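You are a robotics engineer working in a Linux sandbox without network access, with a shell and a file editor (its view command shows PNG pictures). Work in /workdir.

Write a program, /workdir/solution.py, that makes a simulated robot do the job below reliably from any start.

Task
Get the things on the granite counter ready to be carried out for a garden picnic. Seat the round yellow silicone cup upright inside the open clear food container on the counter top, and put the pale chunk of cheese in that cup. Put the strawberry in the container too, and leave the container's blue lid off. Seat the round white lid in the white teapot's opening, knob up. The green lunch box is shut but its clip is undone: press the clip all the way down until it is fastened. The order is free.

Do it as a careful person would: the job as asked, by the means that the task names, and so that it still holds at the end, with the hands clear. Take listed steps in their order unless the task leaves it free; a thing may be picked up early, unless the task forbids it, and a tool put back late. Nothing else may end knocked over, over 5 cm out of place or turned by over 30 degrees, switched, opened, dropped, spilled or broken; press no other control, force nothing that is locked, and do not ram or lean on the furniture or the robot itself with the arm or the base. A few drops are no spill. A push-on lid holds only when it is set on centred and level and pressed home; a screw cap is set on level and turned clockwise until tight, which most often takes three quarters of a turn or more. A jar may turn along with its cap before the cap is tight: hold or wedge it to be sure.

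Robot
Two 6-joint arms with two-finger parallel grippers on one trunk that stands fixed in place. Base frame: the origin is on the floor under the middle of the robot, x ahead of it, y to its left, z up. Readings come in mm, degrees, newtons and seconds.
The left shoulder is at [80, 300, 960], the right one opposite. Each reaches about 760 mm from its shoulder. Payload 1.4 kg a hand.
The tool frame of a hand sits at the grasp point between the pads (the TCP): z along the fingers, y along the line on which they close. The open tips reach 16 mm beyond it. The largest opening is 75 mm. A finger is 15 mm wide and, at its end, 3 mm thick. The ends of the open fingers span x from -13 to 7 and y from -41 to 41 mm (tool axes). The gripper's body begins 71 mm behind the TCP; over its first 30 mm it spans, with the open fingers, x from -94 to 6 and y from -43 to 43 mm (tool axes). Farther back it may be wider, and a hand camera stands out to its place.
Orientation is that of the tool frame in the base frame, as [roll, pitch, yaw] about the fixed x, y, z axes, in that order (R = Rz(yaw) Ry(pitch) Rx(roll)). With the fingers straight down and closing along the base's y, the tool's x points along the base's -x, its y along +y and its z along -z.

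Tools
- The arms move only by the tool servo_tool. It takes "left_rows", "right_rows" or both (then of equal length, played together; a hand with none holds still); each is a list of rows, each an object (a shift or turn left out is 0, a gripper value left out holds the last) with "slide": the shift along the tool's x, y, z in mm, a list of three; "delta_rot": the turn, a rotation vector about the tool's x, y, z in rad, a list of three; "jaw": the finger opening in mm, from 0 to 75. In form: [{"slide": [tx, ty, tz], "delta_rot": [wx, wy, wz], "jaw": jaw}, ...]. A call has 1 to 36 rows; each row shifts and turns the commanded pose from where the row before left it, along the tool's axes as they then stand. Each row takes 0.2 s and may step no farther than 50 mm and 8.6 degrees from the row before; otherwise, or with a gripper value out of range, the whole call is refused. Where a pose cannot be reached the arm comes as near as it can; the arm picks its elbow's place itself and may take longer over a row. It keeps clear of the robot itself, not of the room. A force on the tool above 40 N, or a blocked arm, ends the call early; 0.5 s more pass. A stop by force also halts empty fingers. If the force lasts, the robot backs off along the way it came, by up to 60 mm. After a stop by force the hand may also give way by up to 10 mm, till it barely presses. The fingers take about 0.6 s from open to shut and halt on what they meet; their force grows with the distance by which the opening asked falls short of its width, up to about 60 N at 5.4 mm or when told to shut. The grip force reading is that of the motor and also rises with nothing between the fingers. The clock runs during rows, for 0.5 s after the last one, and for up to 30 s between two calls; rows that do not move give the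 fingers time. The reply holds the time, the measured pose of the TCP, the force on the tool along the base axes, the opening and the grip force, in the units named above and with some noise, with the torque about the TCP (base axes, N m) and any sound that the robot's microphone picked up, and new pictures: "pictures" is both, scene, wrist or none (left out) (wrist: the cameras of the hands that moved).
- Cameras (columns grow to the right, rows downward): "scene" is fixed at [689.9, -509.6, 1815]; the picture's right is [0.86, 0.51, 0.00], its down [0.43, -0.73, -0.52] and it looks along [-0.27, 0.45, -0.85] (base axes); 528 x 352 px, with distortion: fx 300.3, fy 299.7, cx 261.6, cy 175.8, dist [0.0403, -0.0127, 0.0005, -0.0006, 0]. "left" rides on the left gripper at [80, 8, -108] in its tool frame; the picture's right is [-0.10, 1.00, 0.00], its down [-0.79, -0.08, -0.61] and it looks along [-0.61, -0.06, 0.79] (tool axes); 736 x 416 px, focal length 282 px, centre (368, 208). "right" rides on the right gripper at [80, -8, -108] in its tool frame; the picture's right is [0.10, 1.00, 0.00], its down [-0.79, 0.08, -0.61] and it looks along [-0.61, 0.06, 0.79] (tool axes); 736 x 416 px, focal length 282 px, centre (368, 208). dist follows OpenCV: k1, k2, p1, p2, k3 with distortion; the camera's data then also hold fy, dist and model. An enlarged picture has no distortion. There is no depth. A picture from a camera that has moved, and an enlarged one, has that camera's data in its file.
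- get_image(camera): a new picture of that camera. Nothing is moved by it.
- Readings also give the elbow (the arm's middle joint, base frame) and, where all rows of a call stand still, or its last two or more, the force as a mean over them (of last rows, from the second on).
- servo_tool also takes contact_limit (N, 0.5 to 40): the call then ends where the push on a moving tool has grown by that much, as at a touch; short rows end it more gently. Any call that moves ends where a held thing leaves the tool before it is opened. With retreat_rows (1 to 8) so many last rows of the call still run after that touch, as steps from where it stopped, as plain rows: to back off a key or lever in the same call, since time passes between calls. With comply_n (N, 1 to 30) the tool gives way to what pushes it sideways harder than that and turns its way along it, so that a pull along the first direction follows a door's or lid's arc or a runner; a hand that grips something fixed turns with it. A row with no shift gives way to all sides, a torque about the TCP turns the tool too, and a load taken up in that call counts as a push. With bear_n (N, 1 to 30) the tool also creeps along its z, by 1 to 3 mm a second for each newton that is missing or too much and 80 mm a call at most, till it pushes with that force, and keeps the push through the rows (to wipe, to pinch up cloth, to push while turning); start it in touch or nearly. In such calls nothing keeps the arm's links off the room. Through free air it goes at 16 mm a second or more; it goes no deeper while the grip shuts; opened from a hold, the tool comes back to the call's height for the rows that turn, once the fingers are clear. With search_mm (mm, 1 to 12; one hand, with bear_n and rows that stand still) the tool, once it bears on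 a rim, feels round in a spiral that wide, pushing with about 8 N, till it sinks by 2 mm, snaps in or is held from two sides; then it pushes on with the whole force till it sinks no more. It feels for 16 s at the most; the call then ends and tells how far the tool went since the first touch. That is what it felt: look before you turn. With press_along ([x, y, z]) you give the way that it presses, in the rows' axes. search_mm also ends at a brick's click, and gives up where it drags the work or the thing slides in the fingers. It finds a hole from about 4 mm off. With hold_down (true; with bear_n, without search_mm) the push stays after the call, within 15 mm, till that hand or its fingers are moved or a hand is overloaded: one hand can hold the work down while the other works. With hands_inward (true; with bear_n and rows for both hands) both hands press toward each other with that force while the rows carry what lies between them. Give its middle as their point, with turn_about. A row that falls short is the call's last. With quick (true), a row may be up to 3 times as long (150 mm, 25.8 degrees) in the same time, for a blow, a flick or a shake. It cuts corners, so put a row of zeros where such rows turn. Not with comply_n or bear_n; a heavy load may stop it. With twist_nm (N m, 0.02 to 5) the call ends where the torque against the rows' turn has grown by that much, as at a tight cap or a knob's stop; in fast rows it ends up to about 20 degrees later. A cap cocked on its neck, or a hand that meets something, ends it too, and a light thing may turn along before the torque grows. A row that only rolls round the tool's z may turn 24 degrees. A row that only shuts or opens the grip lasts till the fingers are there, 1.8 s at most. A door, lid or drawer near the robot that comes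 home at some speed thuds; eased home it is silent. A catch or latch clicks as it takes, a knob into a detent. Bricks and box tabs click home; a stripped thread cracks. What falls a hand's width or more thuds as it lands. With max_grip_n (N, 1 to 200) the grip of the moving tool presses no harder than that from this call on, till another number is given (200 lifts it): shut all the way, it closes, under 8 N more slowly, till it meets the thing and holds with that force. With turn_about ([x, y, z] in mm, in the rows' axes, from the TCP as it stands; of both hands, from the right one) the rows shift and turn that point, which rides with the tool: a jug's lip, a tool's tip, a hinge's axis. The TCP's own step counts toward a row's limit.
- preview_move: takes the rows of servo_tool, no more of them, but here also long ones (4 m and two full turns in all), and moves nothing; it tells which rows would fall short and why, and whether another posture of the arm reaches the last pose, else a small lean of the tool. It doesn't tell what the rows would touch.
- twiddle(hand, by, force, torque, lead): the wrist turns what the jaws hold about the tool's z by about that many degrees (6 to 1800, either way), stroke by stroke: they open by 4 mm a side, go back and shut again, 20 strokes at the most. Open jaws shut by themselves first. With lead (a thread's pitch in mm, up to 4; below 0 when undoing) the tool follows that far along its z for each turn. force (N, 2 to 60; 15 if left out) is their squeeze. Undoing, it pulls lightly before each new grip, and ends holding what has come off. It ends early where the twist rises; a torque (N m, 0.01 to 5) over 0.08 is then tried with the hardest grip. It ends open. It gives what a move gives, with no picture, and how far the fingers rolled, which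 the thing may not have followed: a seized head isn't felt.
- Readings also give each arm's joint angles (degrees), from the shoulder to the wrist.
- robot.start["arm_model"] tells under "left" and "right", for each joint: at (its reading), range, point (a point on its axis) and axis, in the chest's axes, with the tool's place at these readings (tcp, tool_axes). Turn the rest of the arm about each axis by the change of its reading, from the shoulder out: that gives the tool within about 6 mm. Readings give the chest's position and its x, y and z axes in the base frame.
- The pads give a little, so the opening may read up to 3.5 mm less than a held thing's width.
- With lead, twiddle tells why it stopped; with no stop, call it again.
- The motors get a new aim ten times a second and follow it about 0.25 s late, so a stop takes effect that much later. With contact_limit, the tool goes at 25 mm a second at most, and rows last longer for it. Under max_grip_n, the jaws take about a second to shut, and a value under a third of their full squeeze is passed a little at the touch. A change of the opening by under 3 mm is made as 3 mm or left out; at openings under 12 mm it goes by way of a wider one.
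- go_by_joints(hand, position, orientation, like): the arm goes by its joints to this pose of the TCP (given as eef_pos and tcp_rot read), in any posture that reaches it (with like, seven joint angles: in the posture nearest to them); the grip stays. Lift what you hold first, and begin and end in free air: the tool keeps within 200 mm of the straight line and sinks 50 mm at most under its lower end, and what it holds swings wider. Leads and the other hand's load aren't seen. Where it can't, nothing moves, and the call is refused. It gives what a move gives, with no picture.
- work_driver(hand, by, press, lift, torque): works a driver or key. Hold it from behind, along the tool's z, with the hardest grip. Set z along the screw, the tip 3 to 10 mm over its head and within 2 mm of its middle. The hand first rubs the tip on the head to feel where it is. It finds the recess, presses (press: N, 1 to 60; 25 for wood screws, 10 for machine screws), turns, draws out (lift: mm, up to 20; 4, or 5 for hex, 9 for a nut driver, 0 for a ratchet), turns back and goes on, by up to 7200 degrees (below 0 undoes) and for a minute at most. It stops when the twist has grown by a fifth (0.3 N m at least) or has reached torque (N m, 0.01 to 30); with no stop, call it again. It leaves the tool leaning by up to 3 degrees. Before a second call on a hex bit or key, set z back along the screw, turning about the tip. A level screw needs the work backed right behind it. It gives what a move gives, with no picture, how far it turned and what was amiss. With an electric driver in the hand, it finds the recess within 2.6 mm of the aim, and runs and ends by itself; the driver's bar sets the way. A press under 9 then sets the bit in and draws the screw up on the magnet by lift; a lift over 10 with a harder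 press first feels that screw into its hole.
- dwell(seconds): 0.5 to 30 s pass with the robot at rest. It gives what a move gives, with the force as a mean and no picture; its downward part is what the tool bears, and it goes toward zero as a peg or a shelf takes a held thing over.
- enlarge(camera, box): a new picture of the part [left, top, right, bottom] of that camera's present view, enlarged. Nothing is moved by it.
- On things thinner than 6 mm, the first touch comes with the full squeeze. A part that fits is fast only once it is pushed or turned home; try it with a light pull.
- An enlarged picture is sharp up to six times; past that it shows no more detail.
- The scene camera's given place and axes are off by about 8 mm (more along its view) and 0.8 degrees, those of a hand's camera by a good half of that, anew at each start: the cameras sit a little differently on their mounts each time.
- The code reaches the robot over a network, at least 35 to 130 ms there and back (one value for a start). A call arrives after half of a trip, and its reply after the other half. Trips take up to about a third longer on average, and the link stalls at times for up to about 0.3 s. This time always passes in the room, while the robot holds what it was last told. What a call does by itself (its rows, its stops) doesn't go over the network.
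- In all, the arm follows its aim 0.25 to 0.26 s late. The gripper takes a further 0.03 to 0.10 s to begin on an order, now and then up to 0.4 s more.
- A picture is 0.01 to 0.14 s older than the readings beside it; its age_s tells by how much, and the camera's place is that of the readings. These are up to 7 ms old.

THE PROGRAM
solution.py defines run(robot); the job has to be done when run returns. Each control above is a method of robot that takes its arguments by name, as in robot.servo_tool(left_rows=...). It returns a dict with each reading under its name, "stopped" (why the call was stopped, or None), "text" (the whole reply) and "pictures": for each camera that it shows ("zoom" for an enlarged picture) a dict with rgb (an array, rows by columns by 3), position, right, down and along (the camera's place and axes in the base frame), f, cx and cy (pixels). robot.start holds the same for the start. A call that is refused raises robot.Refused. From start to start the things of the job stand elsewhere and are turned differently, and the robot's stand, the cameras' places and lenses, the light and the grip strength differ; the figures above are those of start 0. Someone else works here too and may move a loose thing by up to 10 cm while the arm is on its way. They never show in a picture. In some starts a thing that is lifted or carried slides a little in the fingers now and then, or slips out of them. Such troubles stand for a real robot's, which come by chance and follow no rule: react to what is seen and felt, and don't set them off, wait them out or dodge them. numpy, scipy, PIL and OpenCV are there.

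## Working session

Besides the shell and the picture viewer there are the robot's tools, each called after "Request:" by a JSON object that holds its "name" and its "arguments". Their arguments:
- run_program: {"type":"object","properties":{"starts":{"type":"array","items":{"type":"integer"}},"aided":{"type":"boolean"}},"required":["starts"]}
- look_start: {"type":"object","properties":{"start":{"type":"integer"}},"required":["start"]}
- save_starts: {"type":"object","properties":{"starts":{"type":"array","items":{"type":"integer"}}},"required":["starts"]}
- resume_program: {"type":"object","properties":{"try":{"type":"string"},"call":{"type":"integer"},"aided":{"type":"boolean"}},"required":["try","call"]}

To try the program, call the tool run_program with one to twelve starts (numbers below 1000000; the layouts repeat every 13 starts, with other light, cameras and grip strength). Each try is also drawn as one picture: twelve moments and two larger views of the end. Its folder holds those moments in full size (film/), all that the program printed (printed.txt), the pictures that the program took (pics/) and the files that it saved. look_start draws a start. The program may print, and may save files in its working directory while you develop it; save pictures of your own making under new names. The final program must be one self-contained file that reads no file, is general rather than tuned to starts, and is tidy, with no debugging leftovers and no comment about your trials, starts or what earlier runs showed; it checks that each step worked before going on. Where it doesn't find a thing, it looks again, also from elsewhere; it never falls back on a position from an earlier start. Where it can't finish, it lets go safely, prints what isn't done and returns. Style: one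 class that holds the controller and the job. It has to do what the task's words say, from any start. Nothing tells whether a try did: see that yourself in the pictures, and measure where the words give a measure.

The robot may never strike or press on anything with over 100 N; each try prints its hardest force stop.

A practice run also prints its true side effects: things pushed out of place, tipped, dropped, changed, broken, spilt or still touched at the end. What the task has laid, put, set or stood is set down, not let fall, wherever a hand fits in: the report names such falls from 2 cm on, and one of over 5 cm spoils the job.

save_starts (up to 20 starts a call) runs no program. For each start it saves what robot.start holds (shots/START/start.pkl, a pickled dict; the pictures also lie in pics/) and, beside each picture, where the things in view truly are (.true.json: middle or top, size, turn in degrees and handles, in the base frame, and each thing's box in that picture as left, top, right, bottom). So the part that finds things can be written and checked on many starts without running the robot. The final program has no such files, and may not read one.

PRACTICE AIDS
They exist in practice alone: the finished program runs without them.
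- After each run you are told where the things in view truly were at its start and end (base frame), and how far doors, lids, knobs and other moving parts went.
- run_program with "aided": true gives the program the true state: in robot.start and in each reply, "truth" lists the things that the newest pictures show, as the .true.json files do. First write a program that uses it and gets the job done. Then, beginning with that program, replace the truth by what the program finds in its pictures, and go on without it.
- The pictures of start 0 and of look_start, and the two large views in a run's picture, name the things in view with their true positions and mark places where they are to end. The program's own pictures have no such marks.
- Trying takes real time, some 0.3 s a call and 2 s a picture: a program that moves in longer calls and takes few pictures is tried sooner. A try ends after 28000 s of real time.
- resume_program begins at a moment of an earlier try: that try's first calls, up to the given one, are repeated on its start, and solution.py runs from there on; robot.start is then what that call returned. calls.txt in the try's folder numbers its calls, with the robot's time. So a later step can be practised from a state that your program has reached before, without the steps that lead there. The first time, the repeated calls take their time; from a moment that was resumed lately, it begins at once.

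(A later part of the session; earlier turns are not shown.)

```bash
cd /workdir; sed -n 330,850p dev/core.py
```

```text
    def follow(self, hand, places, axes, jaw=None, **options):
        """Take the tool from where it is read through these poses."""
        p, R = self.reading(hand)
        return self.play(hand, self.rows([p, *places], [R, *axes], jaw), **options)

    def line(self, hand, p, R=None, step=20, **options):
        """Move straight to a true pose."""
        p0, R0 = self.pose(hand)
        w = np.zeros(3) if R is None else unspin(R0.T @ R)
        count = int(max(norm(p - p0) / step, norm(w) / 5)) + 1
        t = np.arange(1, count + 1)[:, None] / count
        return self.follow(hand, *self.order_for(hand, p0 + (p - p0) * t, R0 @ spin(w * t)), **options)

    def reach(self, hand, p, R, within=1.5, step=20):
        """Move straight to a true pose, and mend what the soft joints leave of the way."""
        for _ in range(4):
            if norm(self.pose(hand)[0] - p) > within:
                self.line(hand, p, R, step)
        if norm(self.pose(hand)[0] - p) > within + 6:
            raise Trouble('the hand did not get to its place')

    @staticmethod
    def between(hand, q0, q1):
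        """Postures from q0 to q1 in steps that one row can make."""
        p, R = links(hand, np.linspace(q0, q1, 21))[4:]
        count = 20 * max(norm(np.diff(p, axis=0)).max() / 32, norm(unspin(flip(R[:-1]) @ R[1:])).max() / 7)
        return np.linspace(q0, q1, int(count) + 2)[1:]

    def swing(self, hand, q, **options):
        """Move by the joints to a posture."""
        return self.follow(hand, *links(hand, self.between(hand, self.posture(hand), q))[4:], **options)

    def jaws(self, hand, opening, **options):
        return self.play(hand, [{'jaw': float(opening)}, {}], **options)

    @staticmethod
    def mirrored(hand, q):
        s = SIDE[hand]
        return np.array(q, float) * [s, 1, 1, 1, s, s]

    # -------------------------------------------------------------- planning

    def slack(self, hand, p, R):
        """The postures for true poses, and how far (mm or degrees) they are from the arm's limits."""
        q, spare = joints(hand, *self.order_for(hand, p, R))
        limits = np.stack([spare - 6, 88 - abs(q[..., 3]), 85 - abs(q[..., 4]), 116 - abs(q[..., 5]), 160 - q[..., 2], q[..., 1] + 40])
        return q, limits.min(0)

    def hand_balls(self, hand):
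        """Points in the tool frame that outline the shut fingers, and balls (x, y, z, r) that fill the rest of the hand."""
        z = np.r_[16:-40:-4, -40:-63:-7]
        thick, back = np.interp(z, FINGER_Z, FINGER_THICK), np.interp(z, BACK_Z, BACK_X)
        fingers = np.vstack([np.c_[x, side * (y + .01), z] for side in (1, -1)
                             for x, y in ((6.5 + 0 * z, 0 * z), (6.5 + 0 * z, thick), (back, 0 * z), (back, thick / 2 + 1.5))])
        origin, C = self.mount[hand]
        camera = (origin + [80, 8 * SIDE[hand], -108]) / 2 - 15 * C[:, 2]
        body = [(x, y, z, 14) for x in (-6, -30, -55, -80) for y in (-31, 0, 31) for z in (-72, -92)]
        body += [(-44, 0, z, 36) for z in (-125, -150, -175)]
        body += [(*camera + C @ [x, y, z], 3) for x in (-12, 12) for y in (-12, 12) for z in (-12, 0, 12)]
        body += [(*(camera * t + np.array([0, 0, -115]) * (1 - t)), 8) for t in (0, .2, .4, .6)]
        return fingers, np.array(body)

    def room(self, points, skip=()):
        """The distance of points from the counter, the cabinet over it and the things."""
        ahead, over = self.edge - points[..., 0], points[..., 2] - TOP
        room = np.hypot(np.maximum(ahead, 0), np.maximum(over, 0)) + np.minimum(np.maximum(ahead, over), 0)
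        room = np.minimum(room + 30 * ('counter' in skip), np.maximum(ahead + 280, 430 - over))
        for name, at in self.at.items():
            if name not in skip:
                offset = points - at[:3]
                near = np.einsum('...i,...i', offset, offset) < (THINGS[name].extent + 60) ** 2
                room[near] = np.minimum(room[near], distance_to(THINGS[name], offset[near] @ axes_of(at)))
        return room

    def clearance(self, hand, p, R, gap, gripped=()):
        """How far the fingers, and how far the rest of the arm, keep off everything at true poses."""
        fingers, body = self.hand_balls(hand)
        _, elbow, wrist = links(hand, joints(hand, p, R)[0])[:3]
        arm = wrist[..., None, :] + (elbow - wrist)[..., None, :] * np.linspace(0, .8, 6)[:, None]
        spread = np.sign(fingers[:, 1:2]) * (R[..., 1] * np.reshape(gap, (-1, 1)) / 2).reshape(p.shape)[..., None, :]
        near = self.room(fingers @ flip(R) + p[..., None, :] + spread, gripped).min(-1)
        far = (self.room(body[:, :3] @ flip(R) + p[..., None, :]) - body[:, 3]).min(-1)
        return near, np.minimum(far, self.room(arm).min(-1) - 42)

    def risk(self, hand, p, R, gap, out, gripped):
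        """How tight it is for the hand to be at these poses and to leave them along `out`."""
        q, slack = self.slack(hand, p, R)
        risk = np.where(slack > 0, 6 * np.exp(-slack.clip(0) / 6) + (q[:, 4] / 60) ** 2 + (q[:, 5] / 120) ** 2, np.inf)
        risk += (np.degrees(np.arccos(-R[:, 2, 2].clip(-1, 1))) / 70 - .3) ** 2
        for height in (0, 25):
            within = np.flatnonzero(risk < 100)
            for i in np.array_split(within, len(within) // 1000 + 1):
                if len(i):
                    fingers, body = self.clearance(hand, p[i] + height * out[i], R[i], gap[i], (gripped, 'counter'))
                    risk[i] += (8 * np.exp(-fingers / 2.5) + 8 * np.exp(-body / 6)) / (1 + height / 10)
        return risk

    def stances(self, hand, name, pinch, poses, play):
        """The tool's poses for each pinch of a thing at each of these poses, and their risks."""
        A = axes_of(poses)
        p, R, out = placed(pinch.p, poses), A[:, None] @ pinch.R, pinch.out @ flip(A)
        gap = np.tile(pinch.width + play, len(A))
        risk = self.risk(hand, p.reshape(-1, 3), R.reshape(-1, 3, 3), gap, out.reshape(-1, 3), name)
        return SimpleNamespace(p=p, R=R, out=out, risk=risk.reshape(len(A), -1))

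    def own_risk(self, name, poses):
        """How near a thing comes to the others on its way down to these poses."""
        points = placed(THINGS[name].rough, poses)
        room = np.minimum(*(self.room(points + height * UP, (name, 'counter')).min(1) for height in (8, 18)))
        return 6 * np.exp(-room / 2.5)

    def raised(self, hand, p, R, height, back=0.0):
        """A pose so much higher and back along the fingers, tilted or drawn in as far as the reach needs it."""
        p = p + height * UP - back * R[:, 2]
        outward = np.r_[(p - SHOULDER[hand])[:2], 0]
        outward /= norm(outward)
        extra, inward = (g.ravel() for g in np.meshgrid(np.arange(0, 46, 1.5), np.arange(0, 121, 15)))
        places, axes = p - inward[:, None] * outward, spin(extra[:, None] * np.cross(outward, UP)) @ R
        slack = self.slack(hand, places, axes)[1]
        best = np.argmin(extra + inward + 100 * np.maximum(5 - slack, 0))
        return places[best], axes[best]

    def hover(self, hand, p, R):
        """A pose over a grasp from which the camera sees both the thing and the granite."""
        axis = np.cross(UP, R[:, 2])
        steepen = max(np.degrees(np.arccos(-R[2, 2])) - 50, 0)
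        return self.raised(hand, p, spin(steepen * axis / (norm(axis) + 1e-9)) @ R, 55, 10)

    def way_to(self, hand, q, gap):
        """The postures along the first of some ways to q that keeps well clear of everything."""
        q0 = self.posture(hand)
        ends = [bent_pose(hand, end, self.errors[hand]) for end in (q0, q)]
        ways = [[q]]
        for height in (30, 60, 110, 170):
            first, last = (self.slack(hand, *self.raised(hand, *end, height, height / 4))[0] for end in ends)
            ways += [[first, q], [last, q], [first, last, q]]
        ways.append([first, np.r_[first[0], -5, 70, 80, 0, first[5] / 2], np.r_[last[0], -5, 70, 80, 0, last[5] / 2], last, q])
        tried = []
        for way in ways:
            path = np.vstack([self.between(hand, a, b) for a, b in zip([q0] + way, way)])
            p, R = bent_pose(hand, np.vstack([q0, path]), self.errors[hand])
            room = np.minimum(*self.clearance(hand, p, R, gap))
            if self.held and self.held.hand == hand:
                load = THINGS[self.held.name].rough @ self.held.axes.T + self.held.place
                room = np.minimum(room, self.room(load @ flip(R) + p[:, None]).min(1))
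            wanted = np.minimum(25, np.minimum(room[0] + norm(p - p[0]) / 5, room[-1] + norm(p - p[-1]) / 5) - 3)
            tried.append(((wanted - room).max(), path))
            if tried[-1][0] <= 0:
                break
        return min(tried, key=lambda way: way[0])[1]

    def travel(self, hand, q, jaw=None):
        """Go to a posture round all that is in the way."""
        for _ in range(2):
            if self.follow(hand, *links(hand, self.way_to(hand, q, max(self.gap(hand), jaw or 0)))[4:], jaw=jaw):
                return
        raise Trouble('the arm did not get to its place')

    def park(self, hand):
        if abs(self.posture(hand) - self.mirrored(hand, PARK)).max() > 12:
            self.travel(hand, self.mirrored(hand, PARK))

    def go(self, hand, p, R, jaw=None):
        """Travel to a true pose, with the other arm out of the way."""
        self.park(OTHER[hand])
        self.travel(hand, self.slack(hand, p, R)[0], jaw)

    def vantage(self, target, distance, steep, used=()):
        """A hand, a free pose from which its camera sees a spot, and its heading there, unlike those used."""
        heading, dip, away, roll = (g.ravel() for g in np.meshgrid(
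            np.arange(-105, 106, 15), steep + np.arange(-20, 11, 5), distance * np.array([.8, 1, 1.25]), np.arange(-105, 106, 15)))
        gaze = aimed(heading, 90 - dip, roll)
        R = gaze @ turn(1, 20)
        cost = ((dip - steep) / 10) ** 2 + (5 * np.log(away / distance)) ** 2 + 10 * (dip < 5)
        for other in used:
            cost += 8 * np.exp(-((heading - other) / 40) ** 2)
        choices = []
        for hand in SIDE:
            p = target - away[:, None] * gaze[:, :, 2] - R @ self.mount[hand][0]
            q, slack = self.slack(hand, p, R)
            own = cost + (norm(q - self.posture(hand)) / 130) ** 2 + 4 * np.exp(-slack.clip(-50) / 5) + 1e3 * (p[:, 0] < 250)
            best = np.argsort(own)[:200]
            room = np.minimum(*self.clearance(hand, p[best], R[best], self.gap(hand)))
            own[best] += np.maximum(25 - room, 0)
            i = best[own[best].argmin()]
            choices.append((own[i], hand, p[i], R[i], heading[i]))
        return min(choices, key=lambda choice: choice[0])[1:]

    # ------------------------------------------------- knowing where the hands are

    def snap(self, hand):
        return self.robot.get_image(camera=hand)['pictures'][hand]

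    def calibrate(self, hand, shots):
        """Find the camera's seat on the hand from the fingers' edges in (picture, opening) shots."""
        picture = shots[0][0]
        C = spin(unspin(self.reading(hand)[1].T @ np.c_[picture['right'], picture['down'], picture['along']]))
        origin, centre = np.array([80, 8 * SIDE[hand], -108.0]), np.array([picture['cx'], picture['cy']]) - .5

        def pixels(points, shift, twist=(0, 0, 0)):
            d = ((points - origin) @ C - shift) @ spin(twist)
            return d[..., :2] / d[..., 2:] * picture['f'] + centre

        z, x = np.linspace(14, -45, 30), np.linspace(-4, -40, 20)
        outlines = []
        for shot, gap in shots:
            outer = np.c_[np.full(30, 6.3), gap / 2 + np.interp(z, FINGER_Z, FINGER_THICK), z]
            inner = np.c_[x, gap / 2 - .7 - .052 * x, np.interp(x, BACK_X, BACK_Z)]
            tip = np.array([[6.5, gap / 2 + .8, 16], [6.5, gap / 2 + 1.2, 16]])
            points, normals = [], []
            for side in (1, -1):
                for curve, outward in ((outer, side), (inner, -side), (tip, 0)):
                    points.append(curve * [1, side, 1])
                    n = np.gradient(pixels(points[-1], 0), axis=0)[:, ::-1] * [1, -1]
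                    normals.append(n / norm(n)[:, None] * np.sign(n[:, :1]) * outward if outward else [[0, -1]] * 2)
            outlines.append((np.vstack(points), np.vstack(normals), blur(np.sqrt(shot['rgb'].max(2) * 1.0), .7)))
        across = np.arange(-12, 12.1, .6)
        shifts = np.stack(np.meshgrid(across, across, np.arange(-24, 25, 1.5)), -1).reshape(-1, 41, 1, 3)
        scores = np.zeros(shifts.shape[:2])
        for points, n, grey in outlines:
            u = pixels(points[::2], shifts).reshape(len(shifts), -1, 2)
            step = 2 * np.tile(n[::2], (41, 1))
            scores += np.clip(sample(grey, u + step) - sample(grey, u - step), -1, 2).reshape(len(shifts), 41, -1).mean(2)
        seat = np.r_[shifts.reshape(-1, 3)[scores.argmax()], 0, 0, 0]
        for reach in (4, 2, 2):
            t, seen = np.arange(-reach, reach + .01, .1), []
            for points, n, grey in outlines:
                u = pixels(points, seat[:3], seat[3:])[:, None] + n[:, None] * t[:, None]
                rise = sample(grey ** 2, u + .7 * n[:, None]) - sample(grey ** 2, u - .7 * n[:, None])
                i = rise.argmax(1)
                ok = (rise.max(1) > 8) & (i > 0) & (i < len(t) - 1)
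                seen.append((points[ok], u[ok, i[ok]], n[ok]))
            points, u, n = map(np.vstack, zip(*seen))
            seat = optimize.least_squares(
                lambda s: np.r_[((pixels(points, s[:3], s[3:]) - u) * n).sum(1), s[:3] / 8, s[3:] / .6],
                seat, loss='soft_l1', f_scale=.4).x
        self.mount[hand] = origin + C @ seat[:3], C @ spin(seat[3:])

    def view_of(self, hand, picture):
        """A hand camera's picture with the camera's likely pose and the hand masked out."""
        p, R = self.pose(hand)
        origin, C = self.mount[hand]
        K = np.array([[picture['f'], 0, picture['cx'] - .5], [0, picture['f'], picture['cy'] - .5], [0, 0, 1]])
        view = SimpleNamespace(hand=hand, q=self.posture(hand), rgb=picture['rgb'], K=K, p=p + R @ origin, C=R @ C,
                               cues=None, sure=False)
        g = self.gap(hand) / 2
        finger = np.array([[7, g - 1, 17], [7, g + 3, 17], [-5, g - 1, 16], [7, g + 24, -46], [7, g + 24, -62],
                           [-40, g + 24, -62], [-70, g, -55], [-22, g - 1, 2], [7, g, -62]])
        body = np.array([[7, -50, -53], [7, 50, -53], [-60, 50, -110], [-60, -50, -110]])
        free = np.full(view.rgb.shape[:2], 255, np.uint8)
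        for part in (finger, finger * [1, -1, 1], body):
            cv2.fillConvexPoly(free, cv2.convexHull(project(view, part @ R.T + p).astype(np.int32)), 0)
        view.free = cv2.erode(free, np.ones((5, 5), np.uint8))
        view.grey = np.log(view.rgb.mean(2, dtype=np.float32) + 10)
        return view

    @staticmethod
    def flatten(view, image, grid, size, height=0.0):
        """A picture drawn as a map of a level plane, and the mm that one of its pixels covers there."""
< truncated lines 261-265 >
...oat32)
        dy = (grid[1, 1] * np.arange(size[1]) + grid[1, 2] - view.p[1]).astype(np.float32)[:, None]
        drop = max(view.p[2] - TOP - height, 1e-3)
        depth = dx * view.C[0, 2] + dy * view.C[1, 2] - drop * view.C[2, 2]
        grain = depth * np.sqrt(dx * dx + dy * dy + drop ** 2) / drop / view.K[0, 0]
        return flat, np.where(free & (depth > 20), grain, 1e6)

    def speckle(self, view):
        """The granite's pattern as this view shows it from above, and its weight."""
        flat, grain = self.flatten(view, view.grey, FINE, FINE_SIZE)
        flat = blur(flat, .7) - blur(flat, 4)
        usable = grain < 5
        return (flat / (np.sqrt(blur(flat * flat, 5)) + .02) * usable).astype(np.float32), \
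            (usable / (1 + grain ** 2)).astype(np.float32)

    @staticmethod
    def match(first, second, search, most=150):
        """Places on two maps of the granite that show the same spot."""
        half, s = 12, int(search / FINE[0, 0])
        shared = ((first[1] > 0) & (second[1] > 0)).astype(np.uint8)
        shared = cv2.erode(shared, np.ones((2 * half + 1,) * 2, np.uint8), borderValue=0)
        step = int(np.clip(np.sqrt(shared.sum() / most), 7, 20))
        padded, found = np.pad(second[0], s), []
        for j, i in np.argwhere(shared[::step, ::step]) * step:
            c = cv2.matchTemplate(padded[j - half:j + half + 2 * s + 1, i - half:i + half + 2 * s + 1],
                                  first[0][j - half:j + half + 1, i - half:i + half + 1], cv2.TM_CCOEFF_NORMED)
            _, best, _, (x, y) = cv2.minMaxLoc(c)
            if best > .5 and 0 < x < 2 * s and 0 < y < 2 * s:
                peak_x, peak_y = 2 * best - c[y, x - 1] - c[y, x + 1], 2 * best - c[y - 1, x] - c[y + 1, x]
                if min(peak_x, peak_y) > .04:
                    found.append([i, j, i + x - s + (c[y, x + 1] - c[y, x - 1]) / 2 / peak_x,
                                  j + y - s + (c[y + 1, x] - c[y - 1, x]) / 2 / peak_y])
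        if len(found) < 10:
            return None
        a, b = mapped(FINE, np.array(found)[:, :2]), mapped(FINE, np.array(found)[:, 2:])
        H, agree = cv2.findHomography(a, b, cv2.RANSAC, 2.5, maxIters=5000)
        return None if H is None or agree.sum() < 10 else (a[agree[:, 0] > 0], b[agree[:, 0] > 0])

    def knit(self, views):
        """Move the views' poses till all of them show one and the same counter top."""
        expected = [(view.p, view.C) for view in views]
        pull = np.array([1 / 8] * 3 + [1 / 3] * 3) ** 2
        for search in (60, 25, 5):
            maps, ties = [self.speckle(view) for view in views], []
            for i in range(len(views)):
                for j in range(i):
                    pair = self.match(maps[i], maps[j], search)
                    if pair:
                        ties.append((i, j, mapped(plane_to_picture(views[i]), pair[0]),
                                     mapped(plane_to_picture(views[j]), pair[1])))
            for slack in (5, 5, 5, 1, 1, 1):
                Hs = [[plane_to_picture(view, 0, nudge) for nudge in np.vstack([np.zeros(6), np.eye(6) * .01])]
                      for view in views]
                A = np.diag(np.tile(pull, len(views)))
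                b = -np.concatenate([pull * np.r_[view.p - p, unspin(view.C @ C.T)] for view, (p, C) in zip(views, expected)])
                for i, j, u, w in ties:
                    steps = [Hs[j][0] @ np.linalg.inv(H) for H in Hs[i]] + [H @ np.linalg.inv(Hs[i][0]) for H in Hs[j][1:]]
                    miss = np.array([np.c_[mapped(H, u) - w, mapped(np.linalg.inv(H), w) - u] for H in steps])
                    miss /= 1.5 * np.sqrt(1 + (norm(miss[0])[:, None] / slack) ** 2)
                    J = (miss[1:] - miss[0]).reshape(12, -1) / .01
                    own = np.r_[6 * i:6 * i + 6, 6 * j:6 * j + 6]
                    A[np.ix_(own, own)] += J @ J.T
                    b[own] -= J @ miss[0].ravel()
                for view, nudge in zip(views, np.linalg.solve(A, b).reshape(-1, 6)):
                    view.p, view.C = view.p + nudge[:3], spin(nudge[3:]) @ view.C
        for k, view in enumerate(views):
            view.granite = np.vstack([np.zeros((0, 2))] + [tie[2 + tie[:2].index(k)] for tie in ties if k in tie[:2]])
            view.sure = len(view.granite) >= 40
            view.doubt = np.diag([.3] * 3 + [.08] * 3) ** 2

    def arm_misfit(self, hand, errors, fixes, scale=1.0):
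        """How far the camera poses that were seen lie from those of the arm's model."""
        p, R = bent_pose(hand, np.array([fix.q for fix in fixes]), errors)
        origin, C = self.mount[hand]
        pivot = np.array([500, 0, TOP])
        seen = (np.array([fix.p for fix in fixes]) - pivot) * scale + pivot
        miss = np.c_[p + R @ origin - seen, unspin(R @ C @ flip(np.array([fix.C for fix in fixes])))]
        return np.r_[np.concatenate([fix.weight @ m for fix, m in zip(fixes, miss)]), errors / ARM_SPREAD]

    @staticmethod
    def weighed(view, roughness):
        doubt = view.doubt + np.diag([roughness] * 3 + [roughness / 4] * 3) ** 2
        return SimpleNamespace(q=view.q, p=view.p, C=view.C, doubt=view.doubt,
                               weight=np.linalg.inv(np.linalg.cholesky(doubt)))

    def map_counter(self, views):
        """From the survey's views: the granite's map, the arms' errors and the counter's front edge."""
        self.knit(views)
        views = [view for view in views if view.sure]
        for hand in SIDE:
            self.fixes[hand] = [self.weighed(view, .7) for view in views if view.hand == hand]
            if len(self.fixes[hand]) < 2:
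                raise Trouble('the counter top was not recognised')
        n = len(ARM_SPREAD)
        x = optimize.least_squares(
            lambda x: np.r_[self.arm_misfit('left', x[:n], self.fixes['left'], 1 + x[-1] / 100),
                            self.arm_misfit('right', x[n:-1], self.fixes['right'], 1 + x[-1] / 100), x[-1] / .5],
            np.zeros(2 * n + 1)).x
        self.errors = {'left': x[:n], 'right': x[n:-1]}
        for item in views + self.fixes['left'] + self.fixes['right']:
            item.p = item.p + (item.p - [500, 0, TOP]) * x[-1] / 100
        maps = [self.speckle(view) for view in views]
        agree, count = 0, 1e-6
        for i, (pattern, weight) in enumerate(maps):
            self.add_to_map(pattern, weight)
            for other, other_weight in maps[:i]:
                agree = agree + (pattern * other * weight * other_weight).sum(0)
                count = count + (weight * other_weight).sum(0)
        agree = agree / (count + 1)
        self.edge = FINE[0, 2] + FINE[0, 0] * np.argmin(np.cumsum(agree[:240] - np.percentile(agree[:300], 80) / 2))
        for view in views:
            self.add_cues(view)
        return views

    def add_to_map(self, pattern, weight):
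        weight = np.minimum(weight, .5) ** 2
        self.texture = (self.texture * self.cover + pattern * weight) / (self.cover + weight + 1e-9)
        self.cover = self.cover + weight

    def register(self, view):
        """Fix a view's pose against the granite's map."""
        p0, C0 = view.p, view.C
        cover = self.cover * (FINE[0, 0] * np.arange(FINE_SIZE[0]) + FINE[0, 2] > self.edge)
        for search in (20, 5):
            pair = self.match(self.speckle(view), (self.texture, cover), search, 400)
            if pair is None:
                view.p, view.C = p0, C0
                return
            view.granite = mapped(plane_to_picture(view), pair[0])
            view.p, view.C = p0, C0
            fit = optimize.least_squares(
                lambda x: np.r_[(mapped(np.linalg.inv(plane_to_picture(view, 0, x)), view.granite) - pair[1]).ravel() / .6,
                                x[:3] / 5, x[3:] / 1.5], np.zeros(6), loss='soft_l1')
            view.p, view.C = p0 + fit.x[:3], spin(fit.x[3:]) @ C0
        view.doubt = 2 * np.linalg.inv(fit.jac.T @ fit.jac)
        view.sure = True

    def look(self, hand):
        """Take a picture, and learn from it where the hand truly is."""
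        view = self.view_of(hand, self.snap(hand))
        if view.p[2] > TOP + 25:
            self.register(view)
        if view.sure:
            fixes = self.fixes[hand][-24:] + [self.weighed(view, .1)]
            self.errors[hand] = optimize.least_squares(lambda x: self.arm_misfit(hand, x, fixes), self.errors[hand]).x
            self.fixes[hand].append(self.weighed(view, .7))
        self.add_cues(view)
        return view

    # -------------------------------------------------------- finding the things

    def add_cues(self, view):
        """Colour cues against the granite's own colour, and where each thing's colour shows."""
        if view.sure:
            self.white[view.hand] = np.median(sample(np.log(blur(view.rgb, 4) + 8), view.granite[None, :3000])[0], 0)
        level = np.log(blur(view.rgb, .7) + 8) - self.white[view.hand]
        r, g, b = np.moveaxis(np.exp(level), 2, 0)
        warm, gold, light = level[..., 0] - level[..., 1], level[..., 1] - level[..., 2], level.mean(2)
        pale, cool = gold - 1.15 * warm, -warm - gold
        if view.sure:
            cool = cool - self.light_on_granite(view, cool)
        view.cues = {'cool': cool / .15, 'pale': ramp(pale, -.3, .25) * 2.75 - 1.25 * ramp(pale, .4, .7),
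                     'yellow': (r + g - 2 * b) / .9, 'red': (r - g) / .6,
                     'green': (2.15 * g - b - 1.15 * r) / .55, 'dark': -light / .6}
        coloured = cv2.morphologyEx(((abs(pale) > .13) | (cool > .45)).astype(np.uint8), cv2.MORPH_OPEN, np.ones((2, 2)))
        view.plain = view.free * (1 - cv2.dilate(coloured, np.ones((3, 3))))
        grey = ramp(cool, .03, .13) * (1 - coloured)
        view.shows = {
            'box': ramp(-warm, .03, .12) * ramp(gold, .15, .35),
            'cup': ramp(gold, .55, .85) * ramp(-abs(warm - .2), -.4, -.25),
            'berry': ramp(warm, .4, .7) * ramp(warm - gold, .1, .4),
            'cheese': ramp(pale, .08, .16) * ramp(-pale, -.5, -.38) * ramp(warm, -.14, -.08),
            'teapot': grey * ramp(light, -.4, 0), 'lid': grey * ramp(light, 0, .2), 'container': grey}

    @staticmethod
    def light_on_granite(view, tint):
        """The smooth part of a tint that comes from the light, judged at the spots known to be granite."""
        H = plane_to_picture(view)
        spots, values = mapped(np.linalg.inv(H), view.granite), sample(blur(tint, 3), view.granite[None])[0]
        low, high = np.percentile(spots, (2, 98), axis=0)

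        def terms(places):
            x, y = np.moveaxis((np.clip(places, low, high) - (low + high) / 2) / 200, -1, 0)
            return np.stack([np.ones_like(x), x, y, x * x, x * y, y * y], -1)

        A, weight = terms(spots), np.ones(len(spots))
        for _ in range(8):
            field = np.linalg.solve((A.T * weight) @ A + .3 * np.eye(6), (A.T * weight) @ values)
            miss = values - A @ field
            weight = 1 / (1 + (miss / np.where(miss > 0, .02, .05)) ** 2)
        return cv2.warpPerspective((terms(CELLS) @ field).astype(np.float32), H @ COARSE, tint.shape[::-1],
                                   borderMode=cv2.BORDER_REPLICATE)

    def evidence(self, views, name, heights):
        """A map of how much of a thing's colour the views show at these heights."""
        total, count = 0, .5
        for view in views:
            for height in heights:
                flat, grain = self.flatten(view, blur(view.shows[name], 1.2), COARSE, COARSE_SIZE, height)
                total, count = total + flat * (grain < 14) / len(heights), count + (grain < 14) / len(heights)
        return (total / count).astype(np.float32)

    def likely_places(self, views, name, near=None, within=130):
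        """The places, best first, where a blob of the thing's colour and size stands."""
        thing = THINGS[name]
        x, y = CELLS[..., 0], CELLS[..., 1]
        r = np.hypot(*np.mgrid[-38:39, -38:39]) * COARSE[0, 0]
        disc, ring = r <= thing.radius, abs(r - 1.5 * thing.radius - 12) < 10
        score = cv2.filter2D(self.evidence(views, name, thing.heights), -1, disc / disc.sum() - .7 * ring / ring.sum())
        allowed = x > self.edge + thing.radius / 2
        if near is not None:
            allowed &= np.hypot(x - near[0], y - near[1]) < within
        for other, at in self.at.items():
            if other != name and near is None:
                allowed &= np.hypot(x - at[0], y - at[1]) > .7 * (THINGS[other].radius + thing.radius)
        peaks = allowed & (score > .08) & (score == ndimage.maximum_filter(score, 9))
        return np.c_[x[peaks], y[peaks]][np.argsort(-score[peaks])[:3]]

    @staticmethod
    def contour(view, points, most):
        """Spots along a hull's outline, each as a blend of two of its points, with their outward normals."""
        u = project(view, points)
        i = cv2.convexHull(u.astype(np.float32), returnPoints=False)[:, 0]
        j = np.roll(i, -1)
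        side = u[j] - u[i]
        length = norm(side) + 1e-9
        start = np.r_[0, np.cumsum(length)]
        s = np.linspace(0, start[-1], int(np.clip(start[-1] / 3, 16, most)), endpoint=False)
        k = np.searchsorted(start, s, 'right') - 1
        part = ((s - start[k]) / length[k])[:, None]
        return lambda p: p[i[k]] * (1 - part) + p[j[k]] * part, side[k, ::-1] * [1, -1] / length[k, None]

    def scan(self, views, name, place):
        """The pose near a rough place at which a thing's outline meets the strongest edges."""
        thing = THINGS[name]
        step = 2 + thing.radius / 15
        shifts = np.c_[np.mgrid[-6:7, -6:7].reshape(2, -1).T * step, np.zeros(169)]
        scores = np.zeros((len(thing.yaws), len(shifts)))
        for view in views:
            depth = (np.r_[place, TOP] - view.p) @ view.C[:, 2]
            if depth < thing.radius:
                continue
            across = max(1.5, step * view.K[0, 0] / depth)
            cue = blur(view.cues[thing.cue], across / 2)
            for score, yaw in zip(scores, thing.yaws):
                points = placed(thing.hull, standing(*place, yaw))
                spots, normal = self.contour(view, points, 48)
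                u = project(view, spots(points) + shifts[:, None])
                inner, outer = u - across * normal, u + across * normal
                clear = np.minimum(*(sample(view.plain if thing.cue == 'cool' else view.free, w) for w in (inner, outer))) > 250
                score += (np.clip(sample(cue, inner) - sample(cue, outer), -.3, .7) * clear).mean(1)
        k, i = np.unravel_index(scores.argmax(), scores.shape)
        return standing(*place + shifts[i, :2], thing.yaws[k])

    def outline(self, view, points, cue, search):
        """Seek the edges of a hull's outline in a view, up to so many mm from where they should be."""
        depth = (points - view.p) @ view.C[:, 2]
```

```bash
cd /workdir; sed -n 850,1130p dev/core.py
```

```text
        depth = (points - view.p) @ view.C[:, 2]
        if depth.min() < 15:
            return None
        spots, normal = self.contour(view, points, 120)
        on = project(view, spots(points))
        reach = np.clip(np.ceil(search * view.K[0, 0] / depth.mean()), 2, 60)
        t = np.arange(-reach - 2, reach + 2.01, .5)
        probes = on[:, None] + normal[:, None] * t[:, None]
        windows = np.lib.stride_tricks.sliding_window_view
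        clear = windows(sample(view.plain if cue == 'cool' else view.free, probes) > 250, 9, 1).all(2)
        drop = windows(sample(view.cues[cue], probes), 9, 1) @ (np.array([.3, .6, 1, .8, 0, -.8, -1, -.6, -.3]) / 2.7) * clear
        t = t[4:-4]
        best = np.clip((drop * (1 - .3 * (t / reach) ** 2)).argmax(1), 1, len(t) - 2)
        a, b, c = (drop[np.arange(len(on)), best + d] for d in (-1, 0, 1))
        offset = t[best] + .25 * np.clip((c - a) / np.maximum(2 * b - a - c, 1e-6), -1, 1)
        weight = np.minimum(b / .6, 1) * (b >= np.maximum(a, c)) * (b > .2)
        return SimpleNamespace(view=view, spots=spots, normal=normal, edge=on + normal * offset[:, None],
                               weight=weight, open=clear[:, len(t) // 2],
                               near=abs(offset) < 1 + 1.2 * view.K[0, 0] / depth.mean())

    def fit(self, views, shape, count, cue, searches):
        """Fit the hull shape(x), whose `count` values scatter by 1 about 0, to its outlines.

        Gives x, the share of the outline that is borne out, and how much of it shows.
        """
        x = np.zeros(count)
        for search in searches + (3,):
            lines = [line for line in (self.outline(view, shape(x), cue, search) for view in views)
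                     if line and line.open.sum() > 3]
            if not lines:
                return x, 0.0, 0.0

            def misfit(y):
                points = shape(y)
                return np.concatenate([
                    ((project(n.view, n.spots(points)) - n.edge) * n.normal).sum(1) * n.weight for n in lines] + [y])

            x = optimize.least_squares(misfit, x, loss='cauchy', f_scale=max(.7, search / 4), max_nfev=12).x
        support = sum((n.weight * n.near * n.open).sum() for n in lines) / sum(n.open.sum() for n in lines)
        return x, support, sum(n.open.mean() for n in lines)

    def refine(self, views, name, at, searches=(8, 4), rise=0, tilt=0):
        """A thing's pose near `at`, with so much freedom to rise and tilt, and how well its outline bears that out."""
        thing = THINGS[name]
        spread = np.array([30, 30, rise, tilt, tilt, 30 * thing.core.any()])
        loose = np.diag(spread)[spread > 0]
        x, support, shown = self.fit(views, lambda x: placed(thing.hull, at + x @ loose), len(loose), thing.cue, searches)
        return at + x @ loose, support * (shown > .3)

    def find(self, views, name, near=None):
        """Where a thing stands, or None, and how well its outline bears that out."""
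        rise = 0 if any(view.sure for view in views) else 10
        tries = [self.refine(views, name, near, rise=rise)] if near is not None else []
        if not tries or tries[0][1] < .55:
            for place in self.likely_places(views, name, near):
                at, support = self.refine(views, name, self.scan(views, name, place), (10, 5), rise)
                if near is None or norm(at[:2] - near[:2]) > 8:
                    tries.append((at, support - .1 * (near is not None)))
        return max(tries, key=lambda fit: fit[1], default=(None, 0.0))

    @staticmethod
    def filled(view, name, at):
        """The share of a thing's silhouette that shows its colour."""
        area = np.zeros_like(view.free)
        cv2.fillConvexPoly(area, cv2.convexHull(project(view, placed(THINGS[name].hull, at)).astype(np.int32)), 255)
        return view.shows[name][(area & view.free) > 0].sum() / (np.count_nonzero(area & view.free) + 20)

    def teapot_yaw(self, views, at):
        """The heading of the teapot's handle."""
        yaws = np.arange(0, 360, 3.0)
        points = THINGS['teapot'].extras[:, :3] @ flip(turn(2, yaws)) + at[:3]
        total, count = 0, 1e-6
        for view in views:
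            free = view.free.copy()
            cv2.fillConvexPoly(free, cv2.convexHull(project(view, placed(THINGS['teapot'].hull, at)).astype(np.int32)), 0)
            u = project(view, points)
            seen = sample(free, u) > 250
            total, count = total + (sample(view.shows['teapot'], u) - .4) * seen, count + seen
        return yaws[np.argmax((total / (count + 1)).sum(1))]

    def survey(self):
        """Raise the hands, learn the cameras' seats, map the counter and find everything on it."""
        views = []
        for hand in SIDE:
            p, _ = self.reading(hand)
            self.line(hand, np.array([300, p[1], 1010]), aimed(0, 5))
            self.swing(hand, self.mirrored(hand, PARK))
        for hand in SIDE:
            self.swing(hand, self.mirrored(hand, SURVEY[0]))
            shots = []
            for opening in (75, 36):
                self.jaws(hand, opening)
                shots.append((self.snap(hand), self.gap(hand)))
            self.calibrate(hand, shots)
            views.append(self.view_of(hand, shots[-1][0]))
            for posture in SURVEY[1:]:
                self.swing(hand, self.mirrored(hand, posture), jaw=12)
                views.append(self.view_of(hand, self.snap(hand)))
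            self.swing(hand, self.mirrored(hand, PARK))
        views = self.map_counter(views)
        for name in THINGS:
            at, support = self.find(views, name)
            if support > .3:
                self.note(name, at, views)

    def within(self, name, host):
        """Whether a thing's middle is over the hollow of another."""
        if name == host or name not in self.at or host not in self.at:
            return False
        thing, at = THINGS[host], self.at[host]
        offset = abs((self.at[name][:2] - at[:2]) @ turn(2, at[5])[:2, :2]) - thing.core
        return norm(offset.clip(0)) < {'container': 18, 'cup': 12, 'teapot': 55}[host]

    def note(self, name, at, views=()):
        """Take down where a thing is now; what is in the container has gone along with it."""
        if name == 'container':
            for other in [other for other in ('berry', 'cup', 'cheese') if self.within(other, name)]:
                spun = (at[5] - self.at[name][5] + 90) % 180 - 90
                self.at[other][:3] = at[:3] + turn(2, spun) @ (self.at[other][:3] - self.at[name][:3])
                self.at[other][5] += spun
        if name == 'teapot' and views and (name not in self.at or norm(at[:2] - self.at[name][:2]) > 8):
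            at[5] = self.teapot_yaw(views, at)
        self.at[name] = at
        self.doubted.discard(name)

    def views_of(self, target, distance, steep):
        """More and more views of a spot, each from another side."""
        views, used = [], []
        for _ in range(3):
            hand, p, R, heading = self.vantage(target, distance, steep, used)
            self.go(hand, p, R)
            views.append(self.look(hand))
            used.append(heading)
            yield views

    def locate(self, name):
        """Find a thing anew: near where it was, from more and more sides, then all over the counter."""
        if name in self.at:
            near = standing(*self.at[name][[0, 1, 5]])
            for views in self.views_of(near[:3] + 25 * UP, 260, 55):
                at, support = self.find(views, name, near)
                self.debug('locate', name, at, support)
                if support > .5:
                    return self.note(name, at, views)
            del self.at[name]
        views = []
        for hand in SIDE:
            self.park(OTHER[hand])
            for posture in SURVEY:
                self.travel(hand, self.mirrored(hand, posture))
                views.append(self.look(hand))
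        at, support = self.find(views, name)
        if support < .3:
            raise Trouble(f'the {name} was not found')
        self.note(name, at, views)

    # ------------------------------------------------------ taking and putting

    def turnings(self, name, at, step=10):
        """The poses that a thing at `at` may be taken to have: any yaw, if it is round."""
        yaws = [at[5]] if THINGS[name].core.any() else range(0, 360, step)
        return np.array([np.r_[at[:5], yaw] for yaw in yaws])

    def goals(self, name, count):
        """Poses at which a thing may be let go where the job wants it, and what speaks against each."""
        how = HANDLING[name]
        u = self.chance.uniform(-1, 1, (count, 6))
        local = np.mean(how.spots, 1) + np.ptp(how.spots, axis=1) * u[:, :3] / 2
        if name == 'berry':
            local[:, 0] = np.sign(local[:, 0]) * 16 + .6 * local[:, 0]
        poses = np.c_[placed(local, self.at[how.host]), u[:, 3:] * [how.lean, how.lean, 180]]
        cost = (local[:, 2] - how.spots[2][0]) / 10 + (u[:, 3:5] ** 2).sum(1) * how.lean / 15
        if how.host == 'container':
            cost += self.own_risk(name, poses)
        if name == 'berry':
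            cost += self.crowding(poses)
        return poses, cost

    def crowding(self, berries):
        """How hard the berry, at each of these poses, makes it to get the cup in beside it."""
        if 'cup' not in self.at or self.within('cup', 'container'):
            return 0
        how = HANDLING['cup']
        cups, cost = self.goals('cup', 500)
        cost += np.min([self.stances(hand, 'cup', how.pinch, cups, how.narrow).risk.min(1) for hand in SIDE], 0).clip(0, 20)
        return (cost - cost.min() + 3 * np.exp((41 - norm(berries[:, None, :2] - cups[:, :2])) / 3)).min(1)

    def free_spots(self, name, yaws=(-180, 180), count=150):
        """Poses on the front part of the counter at which there is room for a thing."""
        low = [self.edge + THINGS[name].radius + 22, -400, TOP + 2, 0, 0, yaws[0]]
        poses = self.chance.uniform(low, [self.edge + 200, 400, TOP + 2, 0, 0, yaws[1]], (count, 6))
        return poses[self.room(placed(THINGS[name].rough, poses), (name, 'counter')).min(1) > 25]

    def plan(self, name, goals, cost, sliding=False):
        """The least risky hand and pinch to take a thing to one of these goals."""
        how, takes, plans = HANDLING[name], self.turnings(name, self.at[name]), []
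        stages = [takes[0] + (goals - takes[0]) * part for part in (.25, .5, .75)] if sliding else []
        for hand in SIDE:
            take = self.stances(hand, name, how.pinch, takes, how.wide).risk
            put = self.stances(hand, name, how.pinch, goals, how.narrow).risk + np.reshape(cost, (-1, 1))
            for poses in stages:
                put += self.stances(hand, name, how.pinch, poses, 0).risk / 2 + self.own_risk(name, poses)[:, None]
            risk = take.min(0) + put.min(0)
            k = risk.argmin()
            plans.append(SimpleNamespace(risk=risk[k], hand=hand, pinch=k, yaw=takes[take[:, k].argmin(), 5],
                                         goal=goals[put[:, k].argmin()]))
        return min(plans, key=lambda plan: plan.risk)

    def relay(self, name, goals, cost):
        """The risk of taking a thing to its goal in two legs, and the spot on the counter between them."""
        how, spots = HANDLING[name], self.free_spots(name)
        poses = np.vstack([self.turnings(name, spot, 20) for spot in spots])
        first, second = [], []
        for hand in SIDE:
            take = self.stances(hand, name, how.pinch, self.turnings(name, self.at[name]), how.wide).risk.min(0)
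            put = (self.stances(hand, name, how.pinch, goals, how.narrow).risk + cost[:, None]).min(0)
            there = self.stances(hand, name, how.pinch, poses, how.wide).risk.reshape(len(spots), -1, len(put)).min(1)
            first.append((take + there).min(1))
            second.append((there + put).min(1))
        risk = np.min(first, 0) + np.min(second, 0) + norm(spots[:, :2] - self.at[name][:2]) / 400
        return risk.min(), spots[risk.argmin()]

    def grip(self, name, plan):
        """Go for a thing, watching it all the way, and shut the fingers on it."""
        how, hand, k = HANDLING[name], plan.hand, plan.pinch
        at = np.r_[self.at[name][:5], plan.yaw]
        width = how.pinch.width[k]

        def grasp(height):
            return placed(how.pinch.p[k] + height * how.pinch.out[k], at)[0], axes_of(at) @ how.pinch.R[k]

        self.go(hand, *self.hover(hand, *grasp(15)), width + how.wide)
        for height, within in ((22, 3), (0, 1.5), (0, 2.5)):
            view = self.look(hand)
            seen, support = self.find([view], name, at)
            self.debug('take', name, seen, support, at, view)
            if support > .4 and norm(seen[:2] - at[:2]) < 12:
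                at = seen
            elif support > .4 or self.filled(view, name, at) < .3:
                if support > .4 and view.sure:
                    self.note(name, seen)
                raise Trouble(f'the {name} is not where it was')
            self.reach(hand, *self.raised(hand, *grasp(height), 0) if height else grasp(0), within, 12)
        p, R = self.pose(hand)
        self.jaws(hand, 0, max_grip_n=how.squeeze)
        place = (at[:3] - p) @ R
        place[1] = -how.pinch.p[k] @ how.pinch.R[k][:, 1]
        self.held = SimpleNamespace(name=name, hand=hand, place=place, axes=R.T @ axes_of(at), width=width,
                                    out=how.pinch.out[k] @ how.pinch.R[k])
        self.debug('shut', name)
        if not self.feels_held():
            self.held = None
            self.jaws(hand, width + how.wide)
            raise Trouble(f'the fingers missed the {name}')

    def feels_held(self):
        return max(self.held.width - 10, .6) < self.gap(self.held.hand) < self.held.width + 10

    def held_at(self):
        p, R = self.pose(self.held.hand)
        return pose_of(p + R @ self.held.place, R @ self.held.axes)

    def take(self, name, plan):
        """Grip a thing and lift it."""
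        self.grip(name, plan)
        hand, at = plan.hand, self.at.pop(name)
        p, R = self.pose(hand)
        self.line(hand, *self.raised(hand, p, R, 18), step=8)
        self.line(hand, *self.raised(hand, p, R, 62 if 0 < at[2] - TOP < 30 else 32))
        self.check_hold(self.look(hand))

    def check_hold(self, view):
        """Make sure that the thing is still in the fingers, and see whether it has slid or turned in them."""
        held, thing = self.held, THINGS[self.held.name]
        if not self.feels_held():
            raise Trouble(f'the {held.name} slipped out of the fingers')
        p, R = self.pose(held.hand)
        ways = np.array([[2.4, 0, 1.8, 0, 0, 0, 0], [0, 0, 0, 0, 4, 0, 0], [0, 0, 0, 0, 0, 0, .1], [-1.2, 0, 1.6, 0, 0, 0, 0],
                         [0, 1, 0, 0, 0, 0, 0], [0, 0, 0, 2, 0, 0, 0], [0, 0, 0, 0, 0, 2, 0]])
        ways = ways[{'berry': [0], 'cheese': [0, 1], 'cup': [0, 1, 2], 'lid': [0, 1, 3, 4, 5, 6]}[held.name]]
```

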